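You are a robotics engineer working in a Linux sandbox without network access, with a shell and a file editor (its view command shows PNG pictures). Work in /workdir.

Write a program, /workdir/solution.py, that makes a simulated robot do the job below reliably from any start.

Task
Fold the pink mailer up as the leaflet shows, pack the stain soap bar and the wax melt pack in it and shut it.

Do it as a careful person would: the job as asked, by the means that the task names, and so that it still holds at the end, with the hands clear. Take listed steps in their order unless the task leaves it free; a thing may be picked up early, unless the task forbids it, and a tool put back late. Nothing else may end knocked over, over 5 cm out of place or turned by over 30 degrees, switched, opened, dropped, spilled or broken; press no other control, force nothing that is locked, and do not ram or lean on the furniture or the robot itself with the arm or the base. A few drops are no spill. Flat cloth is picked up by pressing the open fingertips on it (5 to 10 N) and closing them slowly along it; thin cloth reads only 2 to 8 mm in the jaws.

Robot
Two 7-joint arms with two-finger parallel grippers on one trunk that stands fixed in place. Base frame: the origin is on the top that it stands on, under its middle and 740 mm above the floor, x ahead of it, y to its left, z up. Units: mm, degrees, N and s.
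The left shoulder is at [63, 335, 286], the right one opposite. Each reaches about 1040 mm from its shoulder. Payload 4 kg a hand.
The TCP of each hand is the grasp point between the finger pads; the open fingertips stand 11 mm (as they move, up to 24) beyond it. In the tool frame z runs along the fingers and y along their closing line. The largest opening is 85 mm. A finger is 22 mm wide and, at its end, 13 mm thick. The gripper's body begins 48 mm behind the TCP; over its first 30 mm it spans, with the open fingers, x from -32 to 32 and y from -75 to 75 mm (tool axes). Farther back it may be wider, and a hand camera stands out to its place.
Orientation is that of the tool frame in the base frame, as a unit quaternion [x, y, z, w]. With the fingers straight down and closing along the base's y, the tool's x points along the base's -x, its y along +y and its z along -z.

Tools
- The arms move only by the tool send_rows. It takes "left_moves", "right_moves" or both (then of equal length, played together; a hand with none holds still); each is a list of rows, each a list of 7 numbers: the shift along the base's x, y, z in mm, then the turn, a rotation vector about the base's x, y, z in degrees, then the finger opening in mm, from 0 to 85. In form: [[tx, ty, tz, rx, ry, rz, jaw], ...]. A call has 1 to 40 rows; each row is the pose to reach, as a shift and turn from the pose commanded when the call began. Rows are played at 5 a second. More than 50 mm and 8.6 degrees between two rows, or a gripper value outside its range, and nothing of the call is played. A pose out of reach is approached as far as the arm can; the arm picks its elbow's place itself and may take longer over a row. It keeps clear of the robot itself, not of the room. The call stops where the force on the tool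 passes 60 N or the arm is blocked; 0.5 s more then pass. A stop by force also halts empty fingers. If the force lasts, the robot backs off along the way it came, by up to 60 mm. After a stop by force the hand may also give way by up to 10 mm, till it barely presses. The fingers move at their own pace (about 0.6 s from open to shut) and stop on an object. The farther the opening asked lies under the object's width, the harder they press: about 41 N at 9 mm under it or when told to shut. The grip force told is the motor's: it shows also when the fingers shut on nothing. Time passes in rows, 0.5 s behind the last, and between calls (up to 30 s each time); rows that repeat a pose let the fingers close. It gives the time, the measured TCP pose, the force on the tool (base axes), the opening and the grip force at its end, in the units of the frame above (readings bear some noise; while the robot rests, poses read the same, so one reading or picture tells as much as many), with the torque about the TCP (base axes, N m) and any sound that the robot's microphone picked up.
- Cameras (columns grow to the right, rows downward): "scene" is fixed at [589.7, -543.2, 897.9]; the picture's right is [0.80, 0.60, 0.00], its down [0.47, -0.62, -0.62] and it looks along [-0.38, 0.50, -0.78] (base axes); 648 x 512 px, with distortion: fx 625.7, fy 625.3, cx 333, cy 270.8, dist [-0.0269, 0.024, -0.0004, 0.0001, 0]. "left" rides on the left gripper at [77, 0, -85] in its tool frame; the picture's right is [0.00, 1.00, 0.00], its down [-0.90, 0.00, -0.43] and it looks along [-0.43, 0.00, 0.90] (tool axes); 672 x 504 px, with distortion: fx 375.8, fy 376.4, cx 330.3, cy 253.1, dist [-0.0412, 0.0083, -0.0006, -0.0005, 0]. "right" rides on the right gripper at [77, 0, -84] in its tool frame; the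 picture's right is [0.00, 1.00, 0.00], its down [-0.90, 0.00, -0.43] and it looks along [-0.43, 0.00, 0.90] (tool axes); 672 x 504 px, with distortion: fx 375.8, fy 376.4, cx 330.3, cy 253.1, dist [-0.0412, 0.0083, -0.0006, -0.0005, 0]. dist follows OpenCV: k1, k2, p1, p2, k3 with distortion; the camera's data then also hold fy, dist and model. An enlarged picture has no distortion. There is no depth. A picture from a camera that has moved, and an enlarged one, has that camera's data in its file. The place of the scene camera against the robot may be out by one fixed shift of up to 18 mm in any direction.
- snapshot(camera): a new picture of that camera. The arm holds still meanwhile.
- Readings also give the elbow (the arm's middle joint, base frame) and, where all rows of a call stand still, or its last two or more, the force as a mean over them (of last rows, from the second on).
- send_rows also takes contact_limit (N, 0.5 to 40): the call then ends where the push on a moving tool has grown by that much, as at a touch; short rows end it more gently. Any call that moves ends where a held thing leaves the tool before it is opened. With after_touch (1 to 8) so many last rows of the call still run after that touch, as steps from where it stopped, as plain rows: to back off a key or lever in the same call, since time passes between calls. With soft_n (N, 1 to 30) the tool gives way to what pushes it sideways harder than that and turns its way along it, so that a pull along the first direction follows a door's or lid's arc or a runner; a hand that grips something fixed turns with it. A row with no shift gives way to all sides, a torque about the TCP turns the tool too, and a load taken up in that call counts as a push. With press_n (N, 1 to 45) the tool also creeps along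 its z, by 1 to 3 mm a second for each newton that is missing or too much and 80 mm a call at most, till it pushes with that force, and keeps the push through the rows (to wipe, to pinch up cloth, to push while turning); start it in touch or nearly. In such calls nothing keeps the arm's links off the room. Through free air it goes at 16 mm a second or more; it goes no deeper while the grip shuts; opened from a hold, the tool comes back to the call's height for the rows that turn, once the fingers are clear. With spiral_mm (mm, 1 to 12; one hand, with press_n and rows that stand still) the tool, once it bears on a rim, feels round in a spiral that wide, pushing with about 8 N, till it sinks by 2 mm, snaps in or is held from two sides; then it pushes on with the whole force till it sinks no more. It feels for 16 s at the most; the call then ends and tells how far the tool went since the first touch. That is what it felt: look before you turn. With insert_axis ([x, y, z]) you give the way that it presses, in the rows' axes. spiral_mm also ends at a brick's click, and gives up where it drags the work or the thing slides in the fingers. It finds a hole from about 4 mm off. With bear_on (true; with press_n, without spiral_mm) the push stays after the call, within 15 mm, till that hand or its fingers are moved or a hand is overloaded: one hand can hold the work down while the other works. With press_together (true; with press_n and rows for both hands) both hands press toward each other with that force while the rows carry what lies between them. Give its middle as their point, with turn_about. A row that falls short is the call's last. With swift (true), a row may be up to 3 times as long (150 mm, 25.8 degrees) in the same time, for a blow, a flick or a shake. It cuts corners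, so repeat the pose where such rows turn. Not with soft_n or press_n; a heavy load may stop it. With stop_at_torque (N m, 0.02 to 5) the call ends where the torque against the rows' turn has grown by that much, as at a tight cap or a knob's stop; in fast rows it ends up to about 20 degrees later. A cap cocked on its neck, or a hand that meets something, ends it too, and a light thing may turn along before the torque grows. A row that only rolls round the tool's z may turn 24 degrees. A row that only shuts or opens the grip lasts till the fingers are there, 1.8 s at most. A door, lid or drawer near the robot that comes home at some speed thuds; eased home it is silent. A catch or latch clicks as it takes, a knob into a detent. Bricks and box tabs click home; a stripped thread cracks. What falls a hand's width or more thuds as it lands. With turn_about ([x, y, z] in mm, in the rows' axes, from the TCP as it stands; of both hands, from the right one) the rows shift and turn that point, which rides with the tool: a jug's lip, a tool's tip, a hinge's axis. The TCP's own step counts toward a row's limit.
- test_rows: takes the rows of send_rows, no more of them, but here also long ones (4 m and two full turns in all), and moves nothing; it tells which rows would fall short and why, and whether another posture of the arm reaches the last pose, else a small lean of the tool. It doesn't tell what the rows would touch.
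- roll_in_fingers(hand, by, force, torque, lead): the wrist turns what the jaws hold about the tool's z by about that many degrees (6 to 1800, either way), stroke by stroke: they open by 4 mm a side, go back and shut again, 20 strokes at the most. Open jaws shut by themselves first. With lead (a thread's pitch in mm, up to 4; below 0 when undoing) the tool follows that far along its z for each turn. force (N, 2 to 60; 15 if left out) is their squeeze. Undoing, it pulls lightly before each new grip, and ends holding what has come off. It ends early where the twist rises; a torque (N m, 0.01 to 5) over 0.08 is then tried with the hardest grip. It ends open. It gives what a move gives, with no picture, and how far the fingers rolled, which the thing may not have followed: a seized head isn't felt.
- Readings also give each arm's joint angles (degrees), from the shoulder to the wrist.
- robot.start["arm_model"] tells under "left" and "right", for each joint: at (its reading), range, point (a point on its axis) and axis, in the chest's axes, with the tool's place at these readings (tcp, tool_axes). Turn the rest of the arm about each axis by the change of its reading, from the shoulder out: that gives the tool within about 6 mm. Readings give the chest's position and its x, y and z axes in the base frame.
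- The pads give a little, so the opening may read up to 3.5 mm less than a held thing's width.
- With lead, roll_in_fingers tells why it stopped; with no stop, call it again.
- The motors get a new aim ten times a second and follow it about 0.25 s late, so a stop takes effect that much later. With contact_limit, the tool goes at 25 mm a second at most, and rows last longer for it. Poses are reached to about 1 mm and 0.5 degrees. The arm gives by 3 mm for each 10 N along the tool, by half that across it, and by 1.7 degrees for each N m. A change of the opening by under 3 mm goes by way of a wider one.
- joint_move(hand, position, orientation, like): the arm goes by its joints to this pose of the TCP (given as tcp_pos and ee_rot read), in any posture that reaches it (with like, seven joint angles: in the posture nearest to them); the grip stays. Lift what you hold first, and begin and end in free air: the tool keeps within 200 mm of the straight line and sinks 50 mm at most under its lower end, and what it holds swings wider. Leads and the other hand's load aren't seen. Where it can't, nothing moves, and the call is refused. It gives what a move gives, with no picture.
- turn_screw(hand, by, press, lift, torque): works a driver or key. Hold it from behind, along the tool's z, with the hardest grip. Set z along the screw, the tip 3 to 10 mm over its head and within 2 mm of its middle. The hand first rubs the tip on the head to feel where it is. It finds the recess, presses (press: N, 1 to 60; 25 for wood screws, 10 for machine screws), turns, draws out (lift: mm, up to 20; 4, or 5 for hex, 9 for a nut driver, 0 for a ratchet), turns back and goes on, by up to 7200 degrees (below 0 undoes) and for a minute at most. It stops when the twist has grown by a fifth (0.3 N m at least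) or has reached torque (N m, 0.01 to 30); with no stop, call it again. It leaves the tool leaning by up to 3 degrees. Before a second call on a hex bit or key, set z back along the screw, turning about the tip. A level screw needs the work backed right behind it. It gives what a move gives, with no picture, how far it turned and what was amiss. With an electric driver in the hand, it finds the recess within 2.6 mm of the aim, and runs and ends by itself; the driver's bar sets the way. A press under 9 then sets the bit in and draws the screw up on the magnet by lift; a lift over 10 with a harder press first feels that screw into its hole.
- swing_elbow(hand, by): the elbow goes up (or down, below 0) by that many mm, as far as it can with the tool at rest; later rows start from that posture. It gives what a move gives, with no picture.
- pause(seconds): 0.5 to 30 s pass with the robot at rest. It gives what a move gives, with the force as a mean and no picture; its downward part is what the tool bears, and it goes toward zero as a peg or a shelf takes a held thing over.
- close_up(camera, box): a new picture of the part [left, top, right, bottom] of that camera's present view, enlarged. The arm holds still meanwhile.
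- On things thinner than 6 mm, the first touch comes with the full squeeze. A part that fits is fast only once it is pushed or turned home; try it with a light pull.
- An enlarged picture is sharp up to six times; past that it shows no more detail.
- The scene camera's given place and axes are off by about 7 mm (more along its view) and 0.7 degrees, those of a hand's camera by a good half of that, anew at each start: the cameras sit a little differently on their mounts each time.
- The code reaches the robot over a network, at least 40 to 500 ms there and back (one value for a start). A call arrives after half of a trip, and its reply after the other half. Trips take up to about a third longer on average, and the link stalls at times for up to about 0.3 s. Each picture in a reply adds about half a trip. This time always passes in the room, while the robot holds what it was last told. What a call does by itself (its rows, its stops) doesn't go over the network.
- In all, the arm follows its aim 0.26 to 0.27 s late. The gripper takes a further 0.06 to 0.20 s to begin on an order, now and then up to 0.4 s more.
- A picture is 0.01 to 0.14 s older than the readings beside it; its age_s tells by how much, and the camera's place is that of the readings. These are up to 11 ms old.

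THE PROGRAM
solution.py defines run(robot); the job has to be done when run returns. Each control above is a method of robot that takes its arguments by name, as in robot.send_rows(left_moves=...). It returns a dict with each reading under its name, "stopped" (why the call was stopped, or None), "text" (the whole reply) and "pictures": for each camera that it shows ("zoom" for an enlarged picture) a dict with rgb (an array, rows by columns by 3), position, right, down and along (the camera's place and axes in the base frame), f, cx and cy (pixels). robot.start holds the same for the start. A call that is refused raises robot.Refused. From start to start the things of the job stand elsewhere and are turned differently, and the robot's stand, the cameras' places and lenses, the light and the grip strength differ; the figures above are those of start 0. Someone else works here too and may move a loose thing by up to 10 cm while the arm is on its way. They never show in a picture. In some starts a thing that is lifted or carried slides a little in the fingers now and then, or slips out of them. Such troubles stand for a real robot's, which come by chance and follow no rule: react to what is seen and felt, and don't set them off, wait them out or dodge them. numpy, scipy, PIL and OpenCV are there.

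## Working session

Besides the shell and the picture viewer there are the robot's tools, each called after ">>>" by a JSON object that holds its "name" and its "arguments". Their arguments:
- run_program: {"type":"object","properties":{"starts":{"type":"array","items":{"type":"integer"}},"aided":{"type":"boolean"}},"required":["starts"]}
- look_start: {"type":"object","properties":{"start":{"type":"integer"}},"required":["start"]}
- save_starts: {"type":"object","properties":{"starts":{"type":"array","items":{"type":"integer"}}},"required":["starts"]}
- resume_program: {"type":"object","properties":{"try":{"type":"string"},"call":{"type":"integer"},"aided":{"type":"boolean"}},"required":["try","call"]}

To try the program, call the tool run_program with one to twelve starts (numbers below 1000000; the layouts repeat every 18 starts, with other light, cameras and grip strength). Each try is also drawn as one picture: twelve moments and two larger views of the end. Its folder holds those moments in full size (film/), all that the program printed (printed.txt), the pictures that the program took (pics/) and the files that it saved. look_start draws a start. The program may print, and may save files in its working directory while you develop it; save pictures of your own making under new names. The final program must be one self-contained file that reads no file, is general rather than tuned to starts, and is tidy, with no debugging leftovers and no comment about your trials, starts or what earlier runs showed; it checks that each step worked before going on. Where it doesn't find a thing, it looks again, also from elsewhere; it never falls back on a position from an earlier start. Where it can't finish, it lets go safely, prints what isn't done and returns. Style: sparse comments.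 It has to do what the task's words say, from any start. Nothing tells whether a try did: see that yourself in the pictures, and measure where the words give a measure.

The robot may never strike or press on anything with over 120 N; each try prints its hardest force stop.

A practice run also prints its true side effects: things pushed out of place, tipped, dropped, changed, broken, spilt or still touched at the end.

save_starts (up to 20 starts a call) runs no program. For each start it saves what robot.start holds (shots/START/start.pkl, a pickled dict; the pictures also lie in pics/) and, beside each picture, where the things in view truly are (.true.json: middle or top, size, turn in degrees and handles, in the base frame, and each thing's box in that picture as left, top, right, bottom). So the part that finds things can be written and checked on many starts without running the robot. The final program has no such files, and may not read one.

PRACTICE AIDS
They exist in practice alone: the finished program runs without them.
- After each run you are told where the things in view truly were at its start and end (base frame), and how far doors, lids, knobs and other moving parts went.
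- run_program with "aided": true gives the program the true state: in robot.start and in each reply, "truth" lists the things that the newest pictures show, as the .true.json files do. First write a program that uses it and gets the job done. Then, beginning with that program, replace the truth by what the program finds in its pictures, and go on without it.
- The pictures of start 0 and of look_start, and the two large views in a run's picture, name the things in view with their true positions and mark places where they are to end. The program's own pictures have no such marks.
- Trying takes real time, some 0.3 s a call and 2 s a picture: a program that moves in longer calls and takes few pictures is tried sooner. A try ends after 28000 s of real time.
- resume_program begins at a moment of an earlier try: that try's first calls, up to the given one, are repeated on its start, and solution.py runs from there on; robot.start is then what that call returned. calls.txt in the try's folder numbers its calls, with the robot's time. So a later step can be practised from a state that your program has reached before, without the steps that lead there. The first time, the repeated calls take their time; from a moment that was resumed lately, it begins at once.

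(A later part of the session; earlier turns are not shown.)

```bash
cd /workdir && cat src/b_see.py
```

```text
# ---------------------------------------------------------------- seeing

CAMERAS = (*HANDS, "scene")
MOUNT_ERROR = np.array([[4] * 3 + [0.4] * 3] * 2 + [[11] * 3 + [0.7] * 3])
# A colour's weights on red, green and blue, and the least that they give for it at a brightness of one.
COLOURS = {"pink": ((1, -2, 1), 0.058), "green": ((-1.3, 2, -0.7), 0.04), "purple": ((0, -2, 2), 0.095)}


class Picture:
    """A picture without distortion. A mount is a correction of the camera's place: a shift and a turn in its own axes."""

    def __init__(self, camera, shot, robot_body):
        self.camera, self.position = camera, np.array(shot["position"], float)
        self.axes = np.array([shot["right"], shot["down"], shot["along"]], float)
        self.lens = np.array([[shot["f"], 0, shot["cx"]], [0, shot.get("fy", shot["f"]), shot["cy"]], [0, 0, 1]])
        self.rgb = cv2.undistort(np.ascontiguousarray(shot["rgb"]), self.lens, np.array(shot.get("dist", np.zeros(5)), float))
        self.size, self.fields, self.robot_body = self.rgb.shape[1::-1], {}, robot_body
        column, row = np.meshgrid(*[np.arange(1.5, n, 4) for n in self.size])
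        rays = vec(column, row, 1) @ np.linalg.inv(self.lens).T @ self.axes
        centres, radii = robot_body[0] - self.position, robot_body[1]
        outside = norm(centres) > radii + 20
        hit = rays @ centres[outside].T > norm(rays)[..., None] * np.sqrt(norm(centres[outside]) ** 2 - radii[outside] ** 2)
        self.robot = cv2.resize(np.uint8(hit.any(-1)), self.size) > 0

    def project(self, points, mount):
        """The pixels of these points and their depths."""
        seen = ((points - self.position) @ self.axes.T - mount[..., None, :3]) @ inverse(turn(mount[..., 3:]))
        depth = np.maximum(seen[..., 2], 10)
        return seen[..., :2] / depth[..., None] * self.lens.diagonal()[:2] + self.lens[:2, 2], depth

    def field(self, colour):
        """Above zero where the picture has this colour, below where it has not, and NaN where that is hidden."""
        if colour not in self.fields:
            rgb = cv2.GaussianBlur(np.float32(self.rgb), (0, 0), 0.9)
            excess = {name: rgb @ np.float32(weights) - least * (rgb.sum(-1) + 30) for name, (weights, least) in COLOURS.items()}
            tint = rgb @ np.float32(COLOURS[colour][0])
            field, hidden = np.minimum(excess[colour], tint - 0.45 * cv2.dilate(tint, np.ones((5, 5)))), self.robot
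            if colour == "pink":
                goods = cv2.morphologyEx(np.uint8((excess["green"] > 8) | (excess["purple"] > 0)), cv2.MORPH_OPEN, np.ones((3, 3)))
                hidden = hidden | (cv2.dilate(goods, np.ones((9, 9))) > 0)
            else:
                field = np.where(ndimage.binary_fill_holes(field > 0), np.abs(field), field)
                hidden = hidden & (field <= 0)
            self.fields[colour] = np.float32(np.where(hidden, np.nan, field))
        return self.fields[colour]


def stereo(a, b):
    """The points that two pictures, taken side by side, both show, with the table's top put at zero."""
    shift = b.position - a.position
    across = shift / norm(shift)
    down = np.cross(a.axes[2], across)
    axes = np.array([across, down / norm(down), np.cross(across, down) / norm(down)])
    lens, size = np.array([[376, 0, 464], [0, 376, 252], [0, 0, 1.0]]), (800, 504)
    greys, usable = [], []
    for picture in (a, b):
        warp = lens @ axes @ np.linalg.inv(picture.lens @ picture.axes)
        greys.append(cv2.warpPerspective(cv2.GaussianBlur(cv2.cvtColor(picture.rgb, cv2.COLOR_RGB2GRAY), (0, 0), 0.8), warp, size))
        usable.append(cv2.erode(cv2.warpPerspective(np.uint8(~picture.robot), warp, size), np.ones((11, 11))) > 0)
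    matcher = cv2.StereoSGBM_create(0, 128, 7, 400, 3200, 1, 15, 20, 150, 1)
    disparity = matcher.compute(*greys) / 16
    grain = cv2.blur(np.abs(cv2.Sobel(greys[0], cv2.CV_32F, 1, 0)), (7, 7))
    row, column = 2 * np.array(np.nonzero(((disparity > 5) & usable[0] & (grain > 6))[::2, ::2]))
    d = disparity[row, column]
    points = vec(column, row, 1) @ np.linalg.inv(lens).T @ axes * (376 * norm(shift) / d)[:, None]
    points = (points + a.position)[usable[1][row, np.maximum(column - d, 0).astype(int)]]
    points[:, 2] -= np.median(np.r_[np.zeros(300), points[np.abs(points[:, 2]) < 25, 2]])
    high = points[:, 2] > 25
    return np.r_[points[~high], points[high][gap((points[high, None], np.zeros(1)), a.robot_body) > 25]]


def sample(image, pixels):
    return cv2.remap(image, np.float32(pixels), None, cv2.INTER_LINEAR, borderValue=np.nan)


class Thing:
    """Hinged panels on the table. Its state is x, y, yaw and then the angle of each panel but the first.

    A panel is (name, parent, a point of its hinge, the hinge's axis, its outline when all lie flat).
    """

    def __init__(self, name, colour, panels, thickness):
        self.name, self.colour, self.panels, self.thickness = name, colour, panels, thickness
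        self.index = {panel[0]: k + 2 for k, panel in enumerate(panels)}
        self.state = np.zeros(len(panels) + 2)
        points, outward, owner = [], [], []
        for k, panel in enumerate(panels):
            corners = vec(*np.transpose(panel[4]), 0)
            way = np.sign(cv2.contourArea(np.float32(panel[4]), True))
            for a, b in zip(corners, np.roll(corners, -1, 0)):
                shares = np.linspace(0, 1, int(norm(b - a) / 7) + 2)[:-1]
                points += [a + (b - a) * t for t in shares]
                outward += [np.cross(b - a, UP) * way / norm(b - a) * (t > 0) for t in shares]
                owner += [k] * len(shares)
        self.points, self.outward, self.owner = np.array(points), np.array(outward), np.array(owner)

    @property
    def frame(self):
        return Frame(*self.state[:3])

    def __getitem__(self, panel):
        return self.state[self.index[panel]]

    def per_panel(self, values, base):
        """A copy of base with new values for the panels whose names end in the given words."""
        base = np.array(base, float)
        for (words, value), (name, k) in product(values.items(), self.index.items()):
            if name.endswith(words):
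                base[k] = value
        return base

    def placed(self, states):
        """The rotation and the shift of each panel."""
        placed = {self.panels[0][0]: (rotz(states[..., 2]), vec(states[..., 0], states[..., 1], self.thickness / 2))}
        for name, parent, point, axis, _ in self.panels[1:]:
            R0, t0 = placed[parent]
            R = R0 @ turn(states[..., self.index[name], None] * vec(*axis, 0))
            placed[name] = R, t0 + apply(R0 - R, vec(*point, 0))
        return np.stack([R for R, _ in placed.values()], -3), np.stack([t for _, t in placed.values()], -2)

    def outline(self, states, eye=None, which=slice(None), out=0):
        """Points along the panels' edges, on the faces toward the eye."""
        R, t = self.placed(states)
        if eye is not None:
            t = t + R[..., 2] * self.thickness / 2 * np.sign(((eye - t) * R[..., 2]).sum(-1))[..., None]
        return apply(R[..., self.owner[which], :, :], (self.points + out * self.outward)[which]) + t[..., self.owner[which], :]

    def balls(self, state=None):
        edge = self.outline(self.state if state is None else state)
        middles = np.array([edge[self.owner == k].mean(0) for k in range(len(self.panels))])[self.owner]
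        return thinned((middles + (edge - middles) * np.linspace(1, 0, 5)[:, None, None], np.array(5.0)))

    def paint(self, pixels, size, which=slice(None)):
        mask = np.zeros(size[::-1], np.uint8)
        for polygon in np.split(np.int32(pixels * 8), np.flatnonzero(np.diff(self.owner[which])) + 1):
            cv2.fillPoly(mask, [polygon], 1, shift=3)
        return mask


def mailer_panels():
    def across(half, near, far, *middle):
        side = [(half, near), (half, far), *middle]
        return side + [(-u, v) for u, v in side[::-1]]

    def along(*side):
        return [*side, *[(u, -v) for u, v in side[::-1]]]

    ear = [(94.6, 62), (149, 62), (149, 102), (125, 116), (94.6, 117.5)]
    wing = [(87.5, 124), (110, 135), (125, 151), (140, 170), (140, 211), (87.5, 229)]
    panels = [("floor", None, None, None, across(98, -59, 59)),
              ("front", "floor", (0, -59), (-1, 0), across(94.6, -59, -121, (10, -121), (6, -113))),
              ("back", "floor", (0, 59), (1, 0), across(94.6, 59, 121)),
              ("lid", "back", (0, 121), (1, 0), across(87.5, 121, 236)),
              ("flap", "lid", (0, 236), (1, 0), across(82, 236, 275, (76, 288), (64, 293)))]
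    for hand, s in SIGN.items():
        for name, parent, u, outline in (
                ("front ear", "front", 94.6, [(u, -v) for u, v in ear]), ("back ear", "back", 94.6, ear), ("wing", "lid", 87.5, wing),
                ("outer", "floor", 98, along((98, 60), (161, 60))), ("top", hand + " outer", 161, along((161, 58), (168, 58))),
                ("inner", hand + " top", 168, along((168, 56), (228, 53)))):
            panels.append((f"{hand} {name}", parent, (s * u, 0), (0, -s), [(s * u, v) for u, v in outline]))
    return panels


def block(name, colour, length, width, height):
    a, b = length / 2, width / 2
    panels = [("floor", None, None, None, [(a, b), (-a, b), (-a, -b), (a, -b)])]
    for s in (1, -1):
        panels += [(f"{s} side", "floor", (0, s * b), (s, 0), [(a, s * b), (a, s * (b + height)), (-a, s * (b + height)), (-a, s * b)]),
                   (f"{s} end", "floor", (s * a, 0), (0, -s), [(s * a, b), (s * (a + height), b), (s * (a + height), -b), (s * a, -b)])]
    thing = Thing(name, colour, panels, 0)
    thing.state[3:] = 90
    return thing


class Eyes:
    """Fits things to pictures."""

    def __init__(self):
        self.mounts = np.zeros((3, 6))

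    def mount(self, picture):
        return self.mounts[CAMERAS.index(picture.camera)]

    def spot(self, thing, pictures):
        """Puts a thing that lies flat where the pictures, laid on the table, show it best."""
        y, x = np.meshgrid(np.arange(-900, 900, 5.0), np.arange(-300, 1000, 5.0))
        points = thing.outline(np.r_[0, 0, 0, thing.state[3:]])
        votes, reach = np.zeros(x.shape, np.float32), int(norm(points).max() / 5) + 1
        for picture in pictures:
            pixels = picture.project(vec(x, y, points[:, 2].max() * 0.7), self.mount(picture))[0]
            votes += np.nan_to_num(np.where(pixels[..., 0] > 0, 0.3, 0) + np.sign(sample(picture.field(thing.colour), pixels)))
        found = []
        for yaw in range(0, 360, 5):
            mask = thing.paint((points @ rotz(yaw).T)[:, 1::-1] / 5 + reach, (2 * reach + 1,) * 2)
            _, score, _, at = cv2.minMaxLoc(cv2.filter2D(np.clip(votes, -1, 2), -1, np.float32(mask) / mask.sum(), borderType=0))
            found.append((score, x[at[::-1]], y[at[::-1]], yaw))
        thing.state[:3] = max(found)[1:]

    def match(self, thing, pictures, doubt, *other_states):
        """Shifts and folds the thing till it covers what has its colour."""
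        expected, corners, views = thing.state.copy(), ~thing.outward.any(1) | (np.arange(len(thing.owner)) % 5 == 0), []
        for picture in pictures:
            votes = np.nan_to_num(np.sign(picture.field(thing.colour)))
            patch = (4 * np.clip(norm(picture.position - thing.frame.origin), 200, 700) / picture.lens[0, 0]) ** 2
            views.append((picture, cv2.resize(votes, None, fx=0.25, fy=0.25, interpolation=cv2.INTER_AREA) * patch / 150))

        def cost(states):
            costs, points = np.log1p(((states - expected) / (doubt + 1e-6)) ** 2).sum(-1), thing.outline(states, which=corners)
            for picture, votes in views:
                for k, pixels in enumerate(picture.project(points, self.mount(picture))[0]):
                    costs[k] -= np.vdot(votes, thing.paint((pixels - 1.5) / 4, votes.shape[::-1], corners))
            return costs

        thing.state = search(cost, [expected, *other_states], 2 * doubt, 9, 14 + 4 * np.count_nonzero(doubt))[0]

    def edges(self, thing, picture, reach):
        """For the thing's outline in this picture: its points, their normals, their pixels per mm, and how far out an edge is."""
        mount, field = self.mount(picture), picture.field(thing.colour)
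        pixels, depth = picture.project(thing.outline(thing.state, picture.position), mount)
        along = np.roll(pixels, -1, 0) - np.roll(pixels, 1, 0)
        normals = along[:, ::-1] * [1, -1]
        normals *= np.sign((normals * (picture.project(thing.outline(thing.state, picture.position, out=1), mount)[0] - pixels)).sum(1))[:, None]
        normals /= norm(normals)[:, None] + 1e-9
        beside = pixels[:, None] + normals[:, None] * np.array([2, 4, 7])[:, None]
        bare = sample(np.float32(thing.paint(pixels, picture.size)), beside).max(1) < 0.5
        shown = np.isfinite(sample(field, pixels[:, None] + normals[:, None] * np.array([-4, 0, 4])[:, None])).all(1)
        which = np.flatnonzero(bare & shown & thing.outward.any(1) & (depth > 60))
        if not len(which):
            return None
        scale, steps = picture.lens[0, 0] / depth[which], np.arange(-40, 41)
        profile = sample(field, pixels[which, None] + normals[which, None] * steps[:, None])
        inside, outside = profile > 0, profile <= 0
        crossing = inside[:, :-5] & inside[:, 2:-3] & outside[:, 3:-2] & outside[:, 4:-1]
        with np.errstate(divide="ignore", invalid="ignore"):
            offsets = np.where(crossing, steps[2:-3] + profile[:, 2:-3] / (profile[:, 2:-3] - profile[:, 3:-2]), np.inf)
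        offset = offsets[np.arange(len(which)), np.abs(offsets).argmin(1)]
        return which, normals[which], scale, np.where(np.abs(offset) < reach * scale + 2, offset, np.inf)

    def refine(self, thing, pictures, doubt, calibrate=False):
        """Draws the outline onto the edges. Gives the share of it that lies on an edge, and the doubt left in each value."""
        count = len(thing.state)
        expected, doubt = np.r_[thing.state, 0 * self.mounts.ravel()], np.r_[doubt, calibrate * MOUNT_ERROR.ravel()]
        free, left = np.flatnonzero(doubt), doubt.copy()
        for reach in (22, 16, 11) * calibrate + (12, 8, 5, 4, 3, 3):
            values = np.r_[thing.state, self.mounts.ravel()]
            nudged = values + np.r_[[0 * values], 0.05 * np.eye(len(values))[free]]
            normal, pull, hits = np.diag(doubt[free] ** -2.0), (expected - values)[free] / doubt[free] ** 2, [[False]]
            for picture in pictures:
                edges = self.edges(thing, picture, reach)
                if edges:
                    which, normals, scale, offset = edges
                    mounts = nudged[:, count:].reshape(-1, 3, 6)[:, CAMERAS.index(picture.camera)]
                    pixels = picture.project(thing.outline(nudged[:, :count], picture.position, which), mounts)[0]
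                    slope = ((pixels[1:] - pixels[0]) * normals).sum(-1) / 0.05
                    weight = 1 / (1 + (offset / (reach * scale / 3 + 0.7)) ** 2) / (6 + 3 * scale ** 2)
                    normal += slope * weight @ slope.T
                    pull += slope @ (weight * np.nan_to_num(offset, posinf=0))
                    hits.append(np.isfinite(offset))
            values[free] += np.linalg.solve(normal, pull)
            thing.state, self.mounts = values[:count], values[count:].reshape(3, 6)
        left[free] = np.sqrt(np.linalg.inv(normal).diagonal())
        return np.concatenate(hits).mean(), left[:count]
```

```bash
cd /workdir && cat src/c_plan.py
```

```text
# ---------------------------------------------------------------- planning

CELL, CORNER, CELLS = 12, np.array([-400, -1000, 0]), (125, 167, 70)
NOTHING = np.zeros((0, 3)), np.zeros(0)


def squeeze(spare, wanted=20):
    """A cost that begins where less than wanted is to spare."""
    return np.maximum(wanted - spare, 0) ** 2


def counted(points):
    cells = np.int32(np.round((points - CORNER) / CELL))
    cells = cells[((cells >= 0) & (cells < CELLS)).all(1)]
    return np.bincount(np.ravel_multi_index(cells.T, CELLS), minlength=np.prod(CELLS)).reshape(CELLS)


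def depth_in(mask):
    return np.float32(CELL * np.where(mask, ndimage.distance_transform_edt(mask) - 0.5, 0.5 - ndimage.distance_transform_edt(~mask)))


def hull(mask):
    return cv2.fillConvexPoly(np.zeros(mask.shape, np.uint8), cv2.convexHull(np.int32(np.argwhere(mask)[:, ::-1])), 1) > 0


@cache
def stand_field():
    x, y, z = [np.float32(low + CELL * np.arange(n)) for low, n in zip(CORNER, CELLS)]
    field = np.full(CELLS, np.float32(1e3))
    for a, b, c, radius in np.float32(np.c_[STAND]):
        field = np.minimum(field, np.sqrt((x[:, None, None] - a) ** 2 + (y[:, None] - b) ** 2 + (z - c) ** 2) - radius)
    # Flat card slides under the robot's feet.
    return np.where(z < 20, np.maximum(field, 14), field)


class Room:
    """Distances from the table's edge and from all that stands fixed. What was not seen to be free counts as taken."""

    def __init__(self, clouds, visited, loose=NOTHING):
        """clouds: the stereo points, each lot with its camera's place; visited: where the arms were; loose: the things of the job."""
        def cover(points, margin=0):
            mask = counted(points * [1, 1, 0])[..., 0] > 0
            return ndimage.distance_transform_edt(~mask) * CELL <= margin if mask.any() else mask

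        points = np.concatenate([cloud for cloud, _ in clouds])
        floor = np.concatenate([(eye + (p - eye) * (eye[2] / (eye[2] - p[:, 2:])))[np.abs(p[:, 2] + 740) < 70] for p, eye in clouds])
        table = ndimage.binary_opening(cover(points[np.abs(points[:, 2]) < 12]) & ~cover(loose[0], 15), iterations=2)
        pieces = ndimage.label(ndimage.binary_dilation(table, iterations=4) | cover(loose[0], 15))[0]
        table = table & (pieces == np.bincount(pieces[table], minlength=1).argmax()) | cover(np.zeros((1, 3)), 45)
        self.edge = depth_in(hull(table))
        free = hull(table | ndimage.binary_opening(cover(floor, 12), iterations=2) | cover(loose[0], 40) | cover(visited[0], 90))

        solid = (counted(points[points[:, 2] > 30]) >= 3) & ~cover(loose[0], 30)[..., None]
        pieces = ndimage.label(solid, np.ones((3, 3, 3)))[0]
        solid &= np.bincount(pieces.ravel())[pieces] >= 6
        solid = np.maximum.accumulate(solid[..., ::-1], -1)[..., ::-1]
        self.field = np.minimum(depth_in(free[..., None] & ~solid) - 5, stand_field())

    def clearance(self, body):
        cells = np.moveaxis((body[0] - CORNER) / CELL, -1, 0)
        return (ndimage.map_coordinates(self.field, cells, order=1, mode="nearest") - body[1]).min(-1)

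    def support(self, points):
        """How far these points lie within the table's edge."""
        return ndimage.map_coordinates(self.edge, np.moveaxis((points - CORNER) / CELL, -1, 0)[:2], order=1, mode="nearest")


def paced(poses_at, length):
    """The shares of a way that cut it into even rows."""
    t = np.linspace(0, 1, 41)
    p, R, _ = poses_at(t)
    effort = np.r_[0, np.cumsum(np.maximum(norm(np.diff(p, axis=0)) / length, norm(turn_of(R[1:] @ inverse(R[:-1]))) * 5.4 / length) + 1e-6)]
    return np.interp(np.linspace(0, effort[-1], int(effort[-1]) + 2), effort, t)


class Planner:
    """Finds places for the hands and the mailer, and ways between them, that keep clear of everything."""

    def __init__(self, arms, things):
        self.arms, self.things, self.mailer, self.room = arms, things, things[0], None

    def spare(self, hand, pose, avoid=NOTHING):
        centres, radii = arm_balls(hand, reachable(hand, pose))
        body = centres[..., :-3, :], radii[:-3]
        return np.minimum.reduce([leeway(hand, pose), self.room.clearance(body), gap(body, avoid)])

    def standing(self, *ignored):
        centres, radii = joined(NOTHING, *[thing.balls() for thing in self.things if thing not in ignored])
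        return centres[centres[:, 2] > 8], radii[centres[:, 2] > 8]

    def route(self, hand, goal, height, avoid, load=None):
        """Up to this height or more, across with the wrist rolling the way its range allows, and down; and the room left."""
        start, q = self.arms.aim[hand], self.arms.state[hand + "_joint angles"]
        (a0, lean0), (a1, lean1) = heading_and_lean(start[1]), heading_and_lean(goal[1])
        expected = -SIGN[hand] * (q[6] + q[4] * cos(q[5]))
        roll0, roll1 = expected + wrap(a0 - bearing(wrist(hand, start)) - expected), wrap(a1 - bearing(wrist(hand, goal)))

        def poses(detours, t):
            rise, x1, y1, x2, y2, lean_x, lean_y = columns(detours)
            (x, y, _), bow, wave = (start[0] + np.outer(t, goal[0] - start[0])).T, sin(180 * t), sin(360 * t)
            z = np.maximum(start[0][2], height + np.abs(rise)) * (1 - t) + np.maximum(goal[0][2], height + np.abs(rise)) * t
            p = vec(x + x1 * bow + x2 * wave, y + y1 * bow + y2 * wave, z)
            lean = [a + (b - a) * t + more / 6 * bow for a, b, more in zip(lean0, lean1, (lean_x, lean_y))]
            w = wrist(hand, (p, orient(0, lean)))
            outward = np.maximum(np.sqrt(np.maximum(NEAREST ** 2 - w[..., 2] ** 2, 0)) / norm(w[..., :2]) - 1, 0)
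            return p + w * [1, 1, 0] * outward[..., None], orient(bearing(w) + roll0 + (roll1 - roll0) * t, lean), goal[2]

        def spare(detours):
            path = poses(detours, np.linspace(0, 1, 15))
            free = self.spare(hand, path, avoid)
            if load:
                body = path[0][..., None, :] + np.array([(x, 0, 15) for x in (-25, 0, 25)]) @ inverse(path[1]), np.full(3, 26.0)
                free = np.minimum.reduce([free, gap(body, avoid), self.room.support(path[0]) - 15])
            return free

        def cost(detours):
            return squeeze(spare(detours), 15).mean(-1) + (detours ** 2).sum(-1) / 400

        detour = np.zeros(7)
        free = spare(detour)
        if free.min() < min(free[0], free[-1], 12) - 2 or free.min() < -5:
            sides = (-160, -70, 0, 70, 160)
            detour = search(cost, grid((0, 50, 120), sides, sides, *[[0]] * 4), np.full(7, 40), 9, 40)[0]
        path = poses(detour, paced(lambda t: poses(detour, t), 44))
        top = unstacked(reachable(hand, path))
        return [opened(top[0], start[2]), *top[1:], goal], spare(detour).min()

    def travel(self, hand, goal, height, load=None, avoid=None):
        avoid = joined(self.standing(load) if avoid is None else avoid, self.arms.body(OTHER[hand]))
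        for _ in range(2):
            path, spare = self.route(hand, goal, height, avoid, load)
            require(spare > -25, f"there was no free way for the {hand} hand")
            trouble = self.arms.go({hand: path}, step=46, carrying=bool(load))
            if trouble != "out of reach":
                break
            self.arms.tidy(hand)
        require(not trouble, f"the {hand} hand did not get to its place ({trouble})")

    def free_pose(self, hand, wish, avoid):
        """An upright pose in free air that keeps wish(x, y, z, heading, roll) low."""
        def parts(points):
            way, out, z, roll = np.transpose(points)
            return SHOULDER[hand][0] + out * cos(way), SHOULDER[hand][1] + out * sin(way), z, way + roll, roll

        def cost(points):
            pose = tip(*parts(points)[:4])
            return (3 * squeeze(self.spare(hand, pose, avoid), 35) + 20 * squeeze(posture(hand, pose)[:, 1], 12)
                    + 3 * squeeze(points[:, 2], 150) + wish(*parts(points)))

        starts = grid(range(-120, 121, 20), range(290, 660, 60), (160, 240, 320), (-105, 0, 105))
        return tip(*parts(search(cost, starts, (10, 30, 30, 30))[0])[:4])

    def make_way(self, hand, body, avoid=None, height=150):
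        """Takes this hand away if it is near this body."""
        if gap(self.arms.body(hand), body) < 20:
            p, R, _ = self.arms.aim[hand]
            body = joined(body, self.standing(), self.arms.body(OTHER[hand]))
            goal = self.free_pose(hand, lambda x, y, z, heading, roll: norm(vec(x, y, z) - p) + np.abs(wrap(heading - bearing(R[:, 0]))), body)
            self.travel(hand, goal, height, avoid=avoid)

    def crowding(self, places, card, rests, avoid=NOTHING):
        """The cost of card in this shape at these places; rests are its points that must be over the table."""
        frames = Frame(*columns(places))
        body = frames.world(card[0]), card[1] - 5
        return (squeeze(np.minimum(self.room.clearance(body), gap(body, avoid)))
                + squeeze(self.room.support(frames.world(vec(*np.transpose(rests), 0))).min(-1), 35))

    def strain(self, places, poses):
        """The cost of each hand's going through these poses, given in the mailer's frame, at these places."""
        frames = Frame(*columns(places))
        return np.array([squeeze(self.spare(hand, frames.place(poses, SIGN[hand]))).max(-1) for hand in HANDS])

    def slide(self, grips, start, goal, card, rests, avoid):
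        """A way for the mailer from place to place in these grips (hand: pose in its frame), and its cost."""
        def places(detours, t):
            way = np.r_[goal[:2] - start[:2], wrap(goal[2] - start[2])] + detours[..., None, :1] * [0, 0, 360]
            bends = detours[..., None, 1:4] * sin(180 * t)[:, None] + detours[..., None, 4:] * sin(360 * t)[:, None]
            return start + way * t[:, None] + bends * [1, 1, 0.3]

        def poses(hand, path):
            return Frame(*columns(path)[..., 0]).place(grips[hand], SIGN[hand])

        def cost(detours):
            path = places(detours, np.linspace(0, 1, 18))
            costs, wound = self.crowding(path, card, rests, avoid), 0
            for hand in grips:
                costs = costs + squeeze(self.spare(hand, poses(hand, path)))
                wound = wound + (np.abs(np.diff(posture(hand, poses(hand, path))[..., 6])) > 180).sum(-1)
            return costs.mean(-1) + costs.max(-1) / 2 + 5000 * wound + norm(np.diff(path, axis=-2) * [1, 1, 3]).sum(-1) / 8

        rounds = {0, -np.sign(wrap(goal[2] - start[2])) * (abs(wrap(goal[2] - start[2])) > 90)}
        detour, least = search(cost, grid(rounds, *[(-130, 0, 130)] * 3, *[[0]] * 3), [0] + [50] * 6, 10, 24)
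        return places(detour, paced(lambda t: poses(next(iter(grips)), places(detour, t)), 24)), least
```

```bash
cd /workdir && cat src/d_fold.py
```

```text
# ---------------------------------------------------------------- folding

LID_HINGE = np.array([0, 60, 63.5])
FLAP_HINGE = LID_HINGE + 115 * UP
LOOKOUT = tip(190, -25, 120, -90, (8, -10))
STRIP_HOLD = tip(182, 0, 3, -90, (8, -6))
FLOOR_HOLD = tip(45, -2, 3, -90, (12, -8))
INNER_HOLD = tip(40, 5, 3, -90, (2, -22))
BACK_HOLD = tip(55, 95, 3, 100, (12, 22))
WALL_HOLD = tip(95, 0, 68, -90, (6, -25))
CORNER_HOLD = tip(95, -35, 68, -90, (8, -30))


class Hand:
    """One hand at the mailer. Its poses are in the mailer's frame, with u counted toward the hand's own side."""

    def __init__(self, name, planner):
        self.name, self.side, self.planner, self.arms, self.mailer = name, SIGN[name], planner, planner.arms, planner.mailer
        self.other, self.hold, self.strain = None, None, np.zeros(3)

    def world(self, pose):
        return reachable(self.name, self.mailer.frame.place(pose, self.side))

    @property
    def aim(self):
        return self.mailer.frame.seen_from(self.arms.aim[self.name], self.side)

    @property
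    def pose(self):
        return self.mailer.frame.seen_from(self.arms.pose(self.name), self.side)

    @property
    def force(self):
        return self.arms.force(self.name) @ self.mailer.frame.axes * [self.side, 1, 1]

    def move(self, *poses, **options):
        trouble = self.arms.go({self.name: [self.world(p) for p in poses]}, **options)
        require(not trouble, f"the {self.name} hand was stopped ({trouble})")

    def travel(self, pose, height, **options):
        self.planner.travel(self.name, self.world(pose), height, **options)

    def grip(self, jaw):
        self.move(opened(self.aim, jaw), rest=1)

    def pinches(self):
        return 1.5 < self.pose[2] < 7

    def carries(self):
        return 43 < self.pose[2] < 57

    def bear(self, pose, force, height=100, pull=(0, 0)):
        """Comes down on the card at this pose and keeps pressing, and pulling along it by that many newtons."""
        press = dict(rest=2, press_n=force, bear_on=True, insert_axis=[0, 0, -1])
        if self.hold is pose:
            return
        if self.hold:
            self.lift()
        self.travel(raised(pose, 12), height)
        self.hold = pose
        self.move(raised(pose, -force / 4), step=7, rest=1)
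        require(self.force[2] > 5, f"the {self.name} hand missed what it was to hold down")
        self.move(self.aim, **press)
        missing = np.array(pull) + self.force[:2]
        if norm(missing) > 3:
            p, R, jaw = self.aim
            self.strain = np.array([*np.clip(0.75 * missing, -8, 8), 0])
            self.move((p + self.strain, R, jaw), step=3, **press)

    def lift(self, by=30):
        """Ends a hold and takes the hand's aim from where it then rests."""
        p, R, jaw = self.aim
        slack, self.strain, self.hold = (p - self.strain, R, jaw), np.zeros(3), None
        self.move(slack, raised(slack, 12), raised(slack, 14 + by), step=20, rest=1)
        self.arms.aim[self.name] = opened(self.arms.pose(self.name), jaw)


def table_poses(rows):
    return [tip(u, v, z, heading, lean) for u, v, z, heading, *lean in rows]


def lift_edge(hand, at, length, height, pushes):
    """Lifts a flat flap by pushing on its edge. at(d, z) puts the finger's face d out from its crease."""
    def arc(*steps):
        return [at((length - overlap * share) * cos(a), (length - overlap * share) * sin(a)) for a, share in steps]

    outward = at(1, 0)[0] - at(0, 0)[0]
    for wanted in pushes:
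        hand.travel(raised(at(length + 9, 0), 14), height)
        hand.move(at(length + 9, -3), at(length - 6, -3), step=6, rest=2)
        give, push = (hand.pose[0] - hand.aim[0]) @ outward, hand.force @ outward
        require(push > 2.5 and give < 14, "the finger did not meet the edge of the card")
        length += give - 6
        overlap = np.clip(wanted * give / push, 4, 17)
        hand.move(at(length - 0.7 * overlap, -3), *arc((0, 0.7), (3, 0.75), (8, 0.88), (14, 1), (22, 1)), step=6, rest=1)
        if hand.force @ outward > 2.5:
            break
        height = 30
    else:
        raise Failed("the finger slid off the edge of the card")
    hand.move(*arc((32, 0.95), (44, 0.8), (56, 0.55)), step=14)
    hand.move(at(length - 10, length), at(length + 6, length))


def push_over(hand, at, length, past):
    """Gets under a lifted flap and bends it past upright."""
    hand.travel(at(length + 6, 2), length)
    stroke = ((length - 8, 2), (length - 14, 10), (38, 24), (28, 34), (18, 31), (4, 28), (-past, 26))
    hand.move(*[at(d, z) for d, z in stroke], step=10, rest=1)
    hand.move(at(47, 40), at(47, 90))


def pinch_wall(hand, at, height):
    """Shuts the fingers on a half raised wall so that it comes upright. at(d, z, jaw) puts them d out from its crease."""
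    hand.travel(at(14, 12, 70), height)
    hand.move(*[at(jaw / 5, 6 + jaw / 12, jaw) for jaw in (58, 46, 34, 22, 12, 6, 0)], rest=2)
    require(hand.pinches(), "a raised wall was not caught")


def front_edge(u, heading):
    return lambda d, z: tip(u, -59 - d, z, heading, shift=(0, 11))


def front_pinch(heading):
    return lambda d, z, jaw: tip(30, -59 - d, z + 4, heading, jaw=jaw)


def tilted(grip, a):
    """The grip on the front wall when the floor is swung up by this angle about the back crease."""
    r = np.interp(a, [80, 93], [118, 113])
    pose = swung(grip, np.array([0, -59, 1.5]), [-np.interp(a, [95, 150], [0, 32]), 0, 0])
    return pose[0] + [0, 118 - r * cos(a), r * sin(a)], *pose[1:]


def tilt_floor(hand):
    """Creases the back wall: the other hand pins it while the floor is swung up by the pinched front wall."""
    def card(a):
        centres, radii = hand.mailer.balls(hand.mailer.per_panel({"front": 90, "back": a}, 0 * hand.mailer.state))
        return hand.mailer.frame.world(swung((centres, np.eye(3), 0), np.array([0, 59, 1.5]), [-a, 0, 0])[0]), radii

    grip = hand.aim
    hand.other.bear(BACK_HOLD, 22, 120)
    hand.move(*[tilted(grip, a) for a in (*range(8, 81, 8), 87, 93)])
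    hand.other.lift(40)
    swept = joined(card(115), card(140), arm_balls(hand.name, hand.world(tilted(grip, 140))))
    hand.planner.make_way(hand.other.name, swept, card(93), 60)
    hand.move(*[tilted(grip, a) for a in (*range(100, 141, 5), 133, 126, 118, 110, 102, 94, 86, *range(78, 0, -8), 0)])


def overbend_back(hand):
    """Pushes the standing lid forward and the back wall far over, so that it rests upright."""
    def at(u, v, z, lean=0):
        return tip(u, v, z, -90, (0, lean))

    angle = min(hand.mailer["back"], 90)
    edge = 59 + 234 * cos(angle), 234 * sin(angle)
    hand.travel(at(65, edge[0] + 30, edge[1] + 25), 270)
    hand.move(at(65, edge[0] + 30, edge[1] - 22))
    hand.move(*[at(a, 70 + 234 * cos(b), 234 * sin(b) - 28) for a, b in np.linspace((65, angle), (40, 92), 5)],
              at(20, -15, 180, 18), at(20, -15, 110, 20), step=15)
    hand.move(at(20, 12, 45, 20), step=15)
    hand.move(at(20, 16, 31, 20), step=8, rest=1)
    hand.move(at(20, 12, 45, 20), at(20, -15, 110, 20), at(20, 0, 180, 18), at(20, 70, 200, 10), at(40, 100, 225), at(40, 100, 260))


def overbend_front(hand):
    at = front_edge(-20, -90)
    hand.travel(at(60, 20), 280)
    hand.move(at(48, 22), at(29, 38), at(3, 46), *[at(50 * cos(a), 3 + 50 * sin(a)) for a in (105, 120, 135, 150, 160)], step=12, rest=1)
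    hand.move(*[at(50 * cos(a), 3 + 50 * sin(a)) for a in (135, 110, 85)], at(16, 90))


def fold_ears(hand):
    hand.travel(tip(200, -20, 90, 0, (30, -24)), 90)
    hand.move(*table_poses([(185, 60, 50, 0, 34, -24), (168, 95, 16, 0, 35, -24), (148, 92, 16, 0, 35, -24)]))
    hand.move(*table_poses([(148, 52, 15, -15, 30, -22), (130, 33, 15, -65, 27, -22), (109, 20, 15, -90, 24, -21),
                            (89, 17, 14, -90, 10, -21), (76, 20, 13, -90, 2, -22)]), step=12, rest=1)
    hand.move(tip(66, -8, 14, -90, (2, -16)), step=7)
    hand.move(*table_poses([(66, -12, 85, -90, 2, -16), (150, -100, 85, -90, 10, -24), (142, -92, 14, -90, 12, -26)]))
    hand.move(*table_poses([(140, -60, 14, -90, 20, -24), (130, -36, 14, -90, 25, -17), (110, -20, 14, -95, 24, -10),
                            (90, -17, 13, -115, 14, -4), (75, -22, 13, -130, 5, 4)]), step=12, rest=1)
    hand.move(tip(68, 6, 14, -110, (4, -12)), step=7)
    hand.move(*table_poses([(68, -8, 85, -90, 4, -16), (150, -30, 90, -90, 10, -10)]))


def flatten_ears(hand):
    """Presses both ears against their walls, so that they rest square."""
    sweep = ((146, 25), (108, 25), (85, 22), (68, 26), (56, 35), (52, 44.5))
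    hand.travel(tip(146, 25, 32, -90, (8, -24)), 100)
    for way, lean in ((1, -24), (-1, 0)):
        path = [tip(u, way * v, 32, -90, (8, lean)) for u, v in sweep]
        hand.move(*path, step=10, rest=1)
        hand.move(*path[-2::-1], step=16)
    hand.move(tip(170, -20, 90))


def clamp_walls(hand):
    """Presses on both ears and draws them together, which holds the front and the back wall upright."""
    def at(z, jaw, v=0):
        return tip(105, v, z, 0, (10, 0), jaw)

    hand.travel(at(95, 85, -20), 95)
    hand.move(at(84, 85))
    hand.move(at(72, 85), *[at(z, jaw) for z, jaw in zip(np.linspace(69, 53, 9), range(80, 35, -5))], step=5, rest=1)


def side_arc(radius, rise, angles):
    return [tip(98 + radius * cos(a), 0, rise + radius * sin(a)) for a in angles]


def crease_side(hand):
    """Breaks the three creases of a side one by one; it ends half raised in the fingers."""
    def at(d, z):
        return tip(168 + d, 0, z, 0, (0, -3), shift=(-11, 0))

    if hand.mailer[hand.name + " inner"] < 12:
        lift_edge(hand, at, 60, 100, (13, 16))
    push_over(hand, at, 60, 6)
    pinch_wall(hand, lambda d, z, jaw: tip(168 + d, 0, z, jaw=jaw), 80)
    hand.move(*side_arc(70, 6, (10, 20, 30, 45, 60, 75, 90)), step=10)
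    hand.grip(10)
    hand.move(tip(98, 0, 65, jaw=10), step=5)
    hand.grip(0)
    hand.move(*side_arc(63.5, 2, (80, 70, 60, 45, 30, 20, 10, 4)), step=8)
    hand.move(tip(160, 0, 6, lean=(-14, 0)), tip(158, 0, 6, lean=(-28, 0)), step=3, rest=2)
    hand.move(tip(162, 0, 6, lean=(-14, 0)), tip(162, 0, 7), step=5)
    require(hand.pinches(), "a side slid out of the fingers")
    hand.move(*side_arc(64, 2, (12, 20, 35, 48, 56)), step=8)


def free_side(hand):
    hand.move(*side_arc(66, 3, (68, 80, 90)), step=8)
    hand.move(tip(98, 0, 70, jaw=25), rest=1)
    hand.move(tip(104, 0, 100, jaw=35), tip(110, 0, 145, jaw=35), tip(215, 0, 135, -90, (20, -5), 55))


def roll_side(hand):
    """Rolls a creased side over the ears between the open fingers and draws its tabs into their slots."""
    def outer_finger(u, z, jaw, lean=0):
        return tip(u, 0, z, -90, (lean, -lean / 4), jaw, (jaw / 2, 0))

    hand.move(outer_finger(240, 120, 55, 20), outer_finger(235, 44, 55, 35))
    hand.move(*[outer_finger(u, z, 55, 35) for u, z in ((170, 42), (137, 42), (124, 49), (111, 54), (101, 55))], step=12)
    hand.move(*[outer_finger(100.5, *row) for row in ((55, 50, 20), (55, 48, 10), (52, 46), (42, 42), (30, 37), (20, 35), (17, 33))], step=6)
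    hand.move(tip(88, 0, 17, jaw=24), tip(91, 0, 17, jaw=12), tip(94, 0, 17), step=2, rest=3)
    hand.arms.heard = ""
    for z, jaw in ((7, 0), (2, 0), (2, 5)):
        if "click" not in hand.arms.heard and (jaw or hand.force[2] < 34):
            hand.move(opened(tip(94, 0, z), jaw), step=3, rest=2)
    hand.move(tip(94, 0, 8, jaw=26), rest=1)
    hand.move(tip(94, 0, 85, jaw=26))
    return "click" in hand.arms.heard


def wing_grip(wing, jaw=0, back=0):
    pose = tip(122, 60, 141 + back, 0, (15, 0))
    return opened(swung(swung(pose, np.array([87.5, 60, 0]), [0, 0, -wing]), LID_HINGE, [4, 0, 0]), jaw)


def fold_wing(hand):
    hand.travel(wing_grip(0, 50, 35), 200)
    hand.move(wing_grip(0, 50))
    hand.grip(0)
    require(hand.pinches(), "a wing of the lid was not caught")
    hand.move(*map(wing_grip, range(8, 105, 8)), rest=1)
    hand.move(*map(wing_grip, range(96, 63, -8)))
    hand.grip(24)
    hand.move(wing_grip(64, 24, 45))


def flap_grip(lid, flap, jaw=0, back=0):
    pose = tip(45, 60, 208 + back, 0, (15, 0))
    return opened(swung(swung(pose, FLAP_HINGE, [flap, 0, 0]), LID_HINGE, [lid, 0, 0]), jaw)


def fold_flap(hand):
    hand.travel(flap_grip(4, 0, 70, 45), 250)
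    hand.move(flap_grip(4, 0, 70))
    hand.grip(0)
    require(hand.pinches(), "the tuck flap was not caught")
    hand.move(*[flap_grip(4 - 29 * t, 95 * t) for t in np.linspace(0, 1, 10)[1:]], rest=1)
    hand.move(*[flap_grip(-25 + 52 * t, 95 - 48 * t) for t in np.linspace(0, 1, 7)[1:]], rest=1)
    hand.grip(30)
    hand.move(flap_grip(22, 44, 30, 45))
    hand.travel(tip(220, 0, 200, -125, (30, -8)), 200)


def corner_hold(lid, u, along, back=0):
    """Open fingers across the crease between lid and wing."""
    return swung(tip(u, 56 + back, 63.5 + along, -125, (40, 0), 50), LID_HINGE, [lid, 0, 0])


def ridge_hold(lid, flap, back=0):
    """Open fingers across the crease between lid and tuck flap."""
    half, reach = 90 - flap / 2, 42 - (flap - 56) * 0.177
    jaw, depth = 2 * (reach * sin(half) + 1.5 * cos(half)), reach * cos(half) - 1.5 * sin(half) + 1
    pose = tip(12 + back * 0.4, 60, 179.5 - depth + back, 0, (22, 0), jaw)
    return swung(swung(pose, FLAP_HINGE, [-half, 0, 0]), LID_HINGE, [lid, 0, 0])


def together(hands, poses, **options):
    trouble = hands[0].arms.go({hand.name: [hand.world(p) for p in poses] for hand in hands}, **options)
    require(not trouble, f"the hands were stopped ({trouble})")


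def tuck_wings(hands):
    """Both hands press the wings in and tip the lid till the wings are between the side walls."""
    for hand in hands:
        hand.travel(corner_hold(12, 170, 90, 15), 140)
    together(hands, [corner_hold(12, 115, 86, 16)])
    together(hands, [corner_hold(11, 92, 86, 8), corner_hold(11, 72, 85, 2)]
             + [corner_hold(lid, 71, 87 - lid / 10) for lid in (16, 22, 28, 34, 39, 44, 49, 54)] + [corner_hold(54, 86, 80)], step=8)


def tuck_flap(hand):
    """This hand curls the flap in behind the front wall; the other backs the box up and then presses the lid down."""
    def on_lid(v, z):
        return tip(58, v, z, 90, (10, 5))

    def behind(u, v, z):
        return tip(u, v, z, 90, (0, 8), 85)

    other = hand.other
    hand.move(corner_hold(54, 100, 82, 22), corner_hold(54, 140, 86, 50))
    hand.travel(ridge_hold(50, 56, 35), 200)
    hand.move(ridge_hold(50, 56), step=8)
    other.move(corner_hold(54, 100, 82, 22), corner_hold(54, 160, 86, 60))
    other.travel(tip(200, 0, 170, 110, jaw=85), 170)
    other.move(tip(110, 85, 130, 100, (0, 5), 85), behind(40, 85, 110), behind(22, 85, 46), behind(20, 73, 44))
    for angles in ((62, 70, 78, 86), (94, 102, 110, 118)):
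        hand.move(*[ridge_hold(50, flap) for flap in angles], rest=2)
    hand.move(*[ridge_hold(lid, 118) for lid in (52, 55, 58, 61, 64, 66)], rest=1)
    other.move(behind(22, 80, 105), on_lid(50, 112), on_lid(10, 112), rest=1)
    other.move(on_lid(10, 90), step=6)
    hand.move(opened(ridge_hold(66, 118, 10), 45), opened(ridge_hold(66, 118, 70), 45), tip(200, -60, 150, 0, (10, -10)))
    other.move(on_lid(6, 75), on_lid(5, 60), step=4, rest=2)
    other.lift(60)


def in_slot(side, z, lean, jaw=0):
    """Fingers that hold a pack over one half of the floor, the knuckles leaning clear of the side wall."""
    return opened(tip(31 * side, 2, z, -90, (-7 * side, -lean), 50), jaw)


# The poses that stretch the arms most in each step: those of the leading hand and those of the other.
SIDE_POSES = [LOOKOUT, STRIP_HOLD, FLOOR_HOLD, WALL_HOLD, *table_poses([
    (168, 95, 16, 0, 35, -24), (200, -20, 90, 0, 30, -24), (130, 33, 15, -65, 27, -22), (75, -22, 13, -130, 5, 4),
    (142, -92, 14, -90, 12, -26), (248, 0, 0, 0, 0, -3), (173, 0, 26, 0, 0, -3), (158, 0, 6, -90, -28, 0), (161, 0, 6, -90, 0, 0),
    (212, 0, 60, -90, 35, -9), (94, 0, 7, -90, 0, 0), (105, 0, 55, 0, 10, 0), (52, 45, 32, -90, 8, -24)])]
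WING_POSES = [LOOKOUT, CORNER_HOLD, in_slot(1, 14, 18), wing_grip(0, 50, 35), wing_grip(0), wing_grip(104), corner_hold(12, 170, 90, 15),
              corner_hold(11, 72, 85), corner_hold(54, 71, 80), corner_hold(54, 160, 86, 60)]
STEP_POSES = {
    "back": ([tilted(front_pinch(180)(0, 6, 0), a) for a in (0, 48, 93, 140)], [BACK_HOLD, raised(BACK_HOLD, 55)]),
    "walls": (table_poses([(20, 16, 31, -90, 0, 20), (65, 184, 192, -90, 0, 0), (65, 184, 240, -90, 0, 0), (20, -15, 180, -90, 0, 18),
                           (-20, -130, 20, -90, 0, 0)]), [STRIP_HOLD]),
    "sides": (SIDE_POSES, SIDE_POSES),
    "wings": (WING_POSES, WING_POSES),
    "flap": ([flap_grip(4, 0, 70, 45), flap_grip(4, 0), flap_grip(-25, 95), flap_grip(27, 47), flap_grip(22, 44, 30, 45)], [CORNER_HOLD]),
    "tuck": ([ridge_hold(50, 56, 35), ridge_hold(50, 118), ridge_hold(66, 118), ridge_hold(66, 118, 70)],
             [tip(20, 73, 44, 90, (0, 8), 85), tip(40, 85, 110, 90, (0, 8), 85), tip(58, 5, 60, 90, (10, 5))])}

# The places that the mailer is brought to: the steps done there, its shapes there, and the points that must be over the table.
TRAY = {"front": 86, "back": 86, "ear": 90, "outer": 90, "top": 92, "inner": 88}
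STATIONS = {"tilt": (["back"], [{"front": 90}, {"front": 90, "back": 55}], [(60, 75), (-60, 75)]),
            "fold": (["walls", "sides"], [{"front": 90, "back": 55}, {"front": 55, "back": 90}], [(230, -10), (-230, -10)]),
            "shut": (["wings", "flap", "tuck"], [TRAY], [(95, -10), (-95, -10)])}
```

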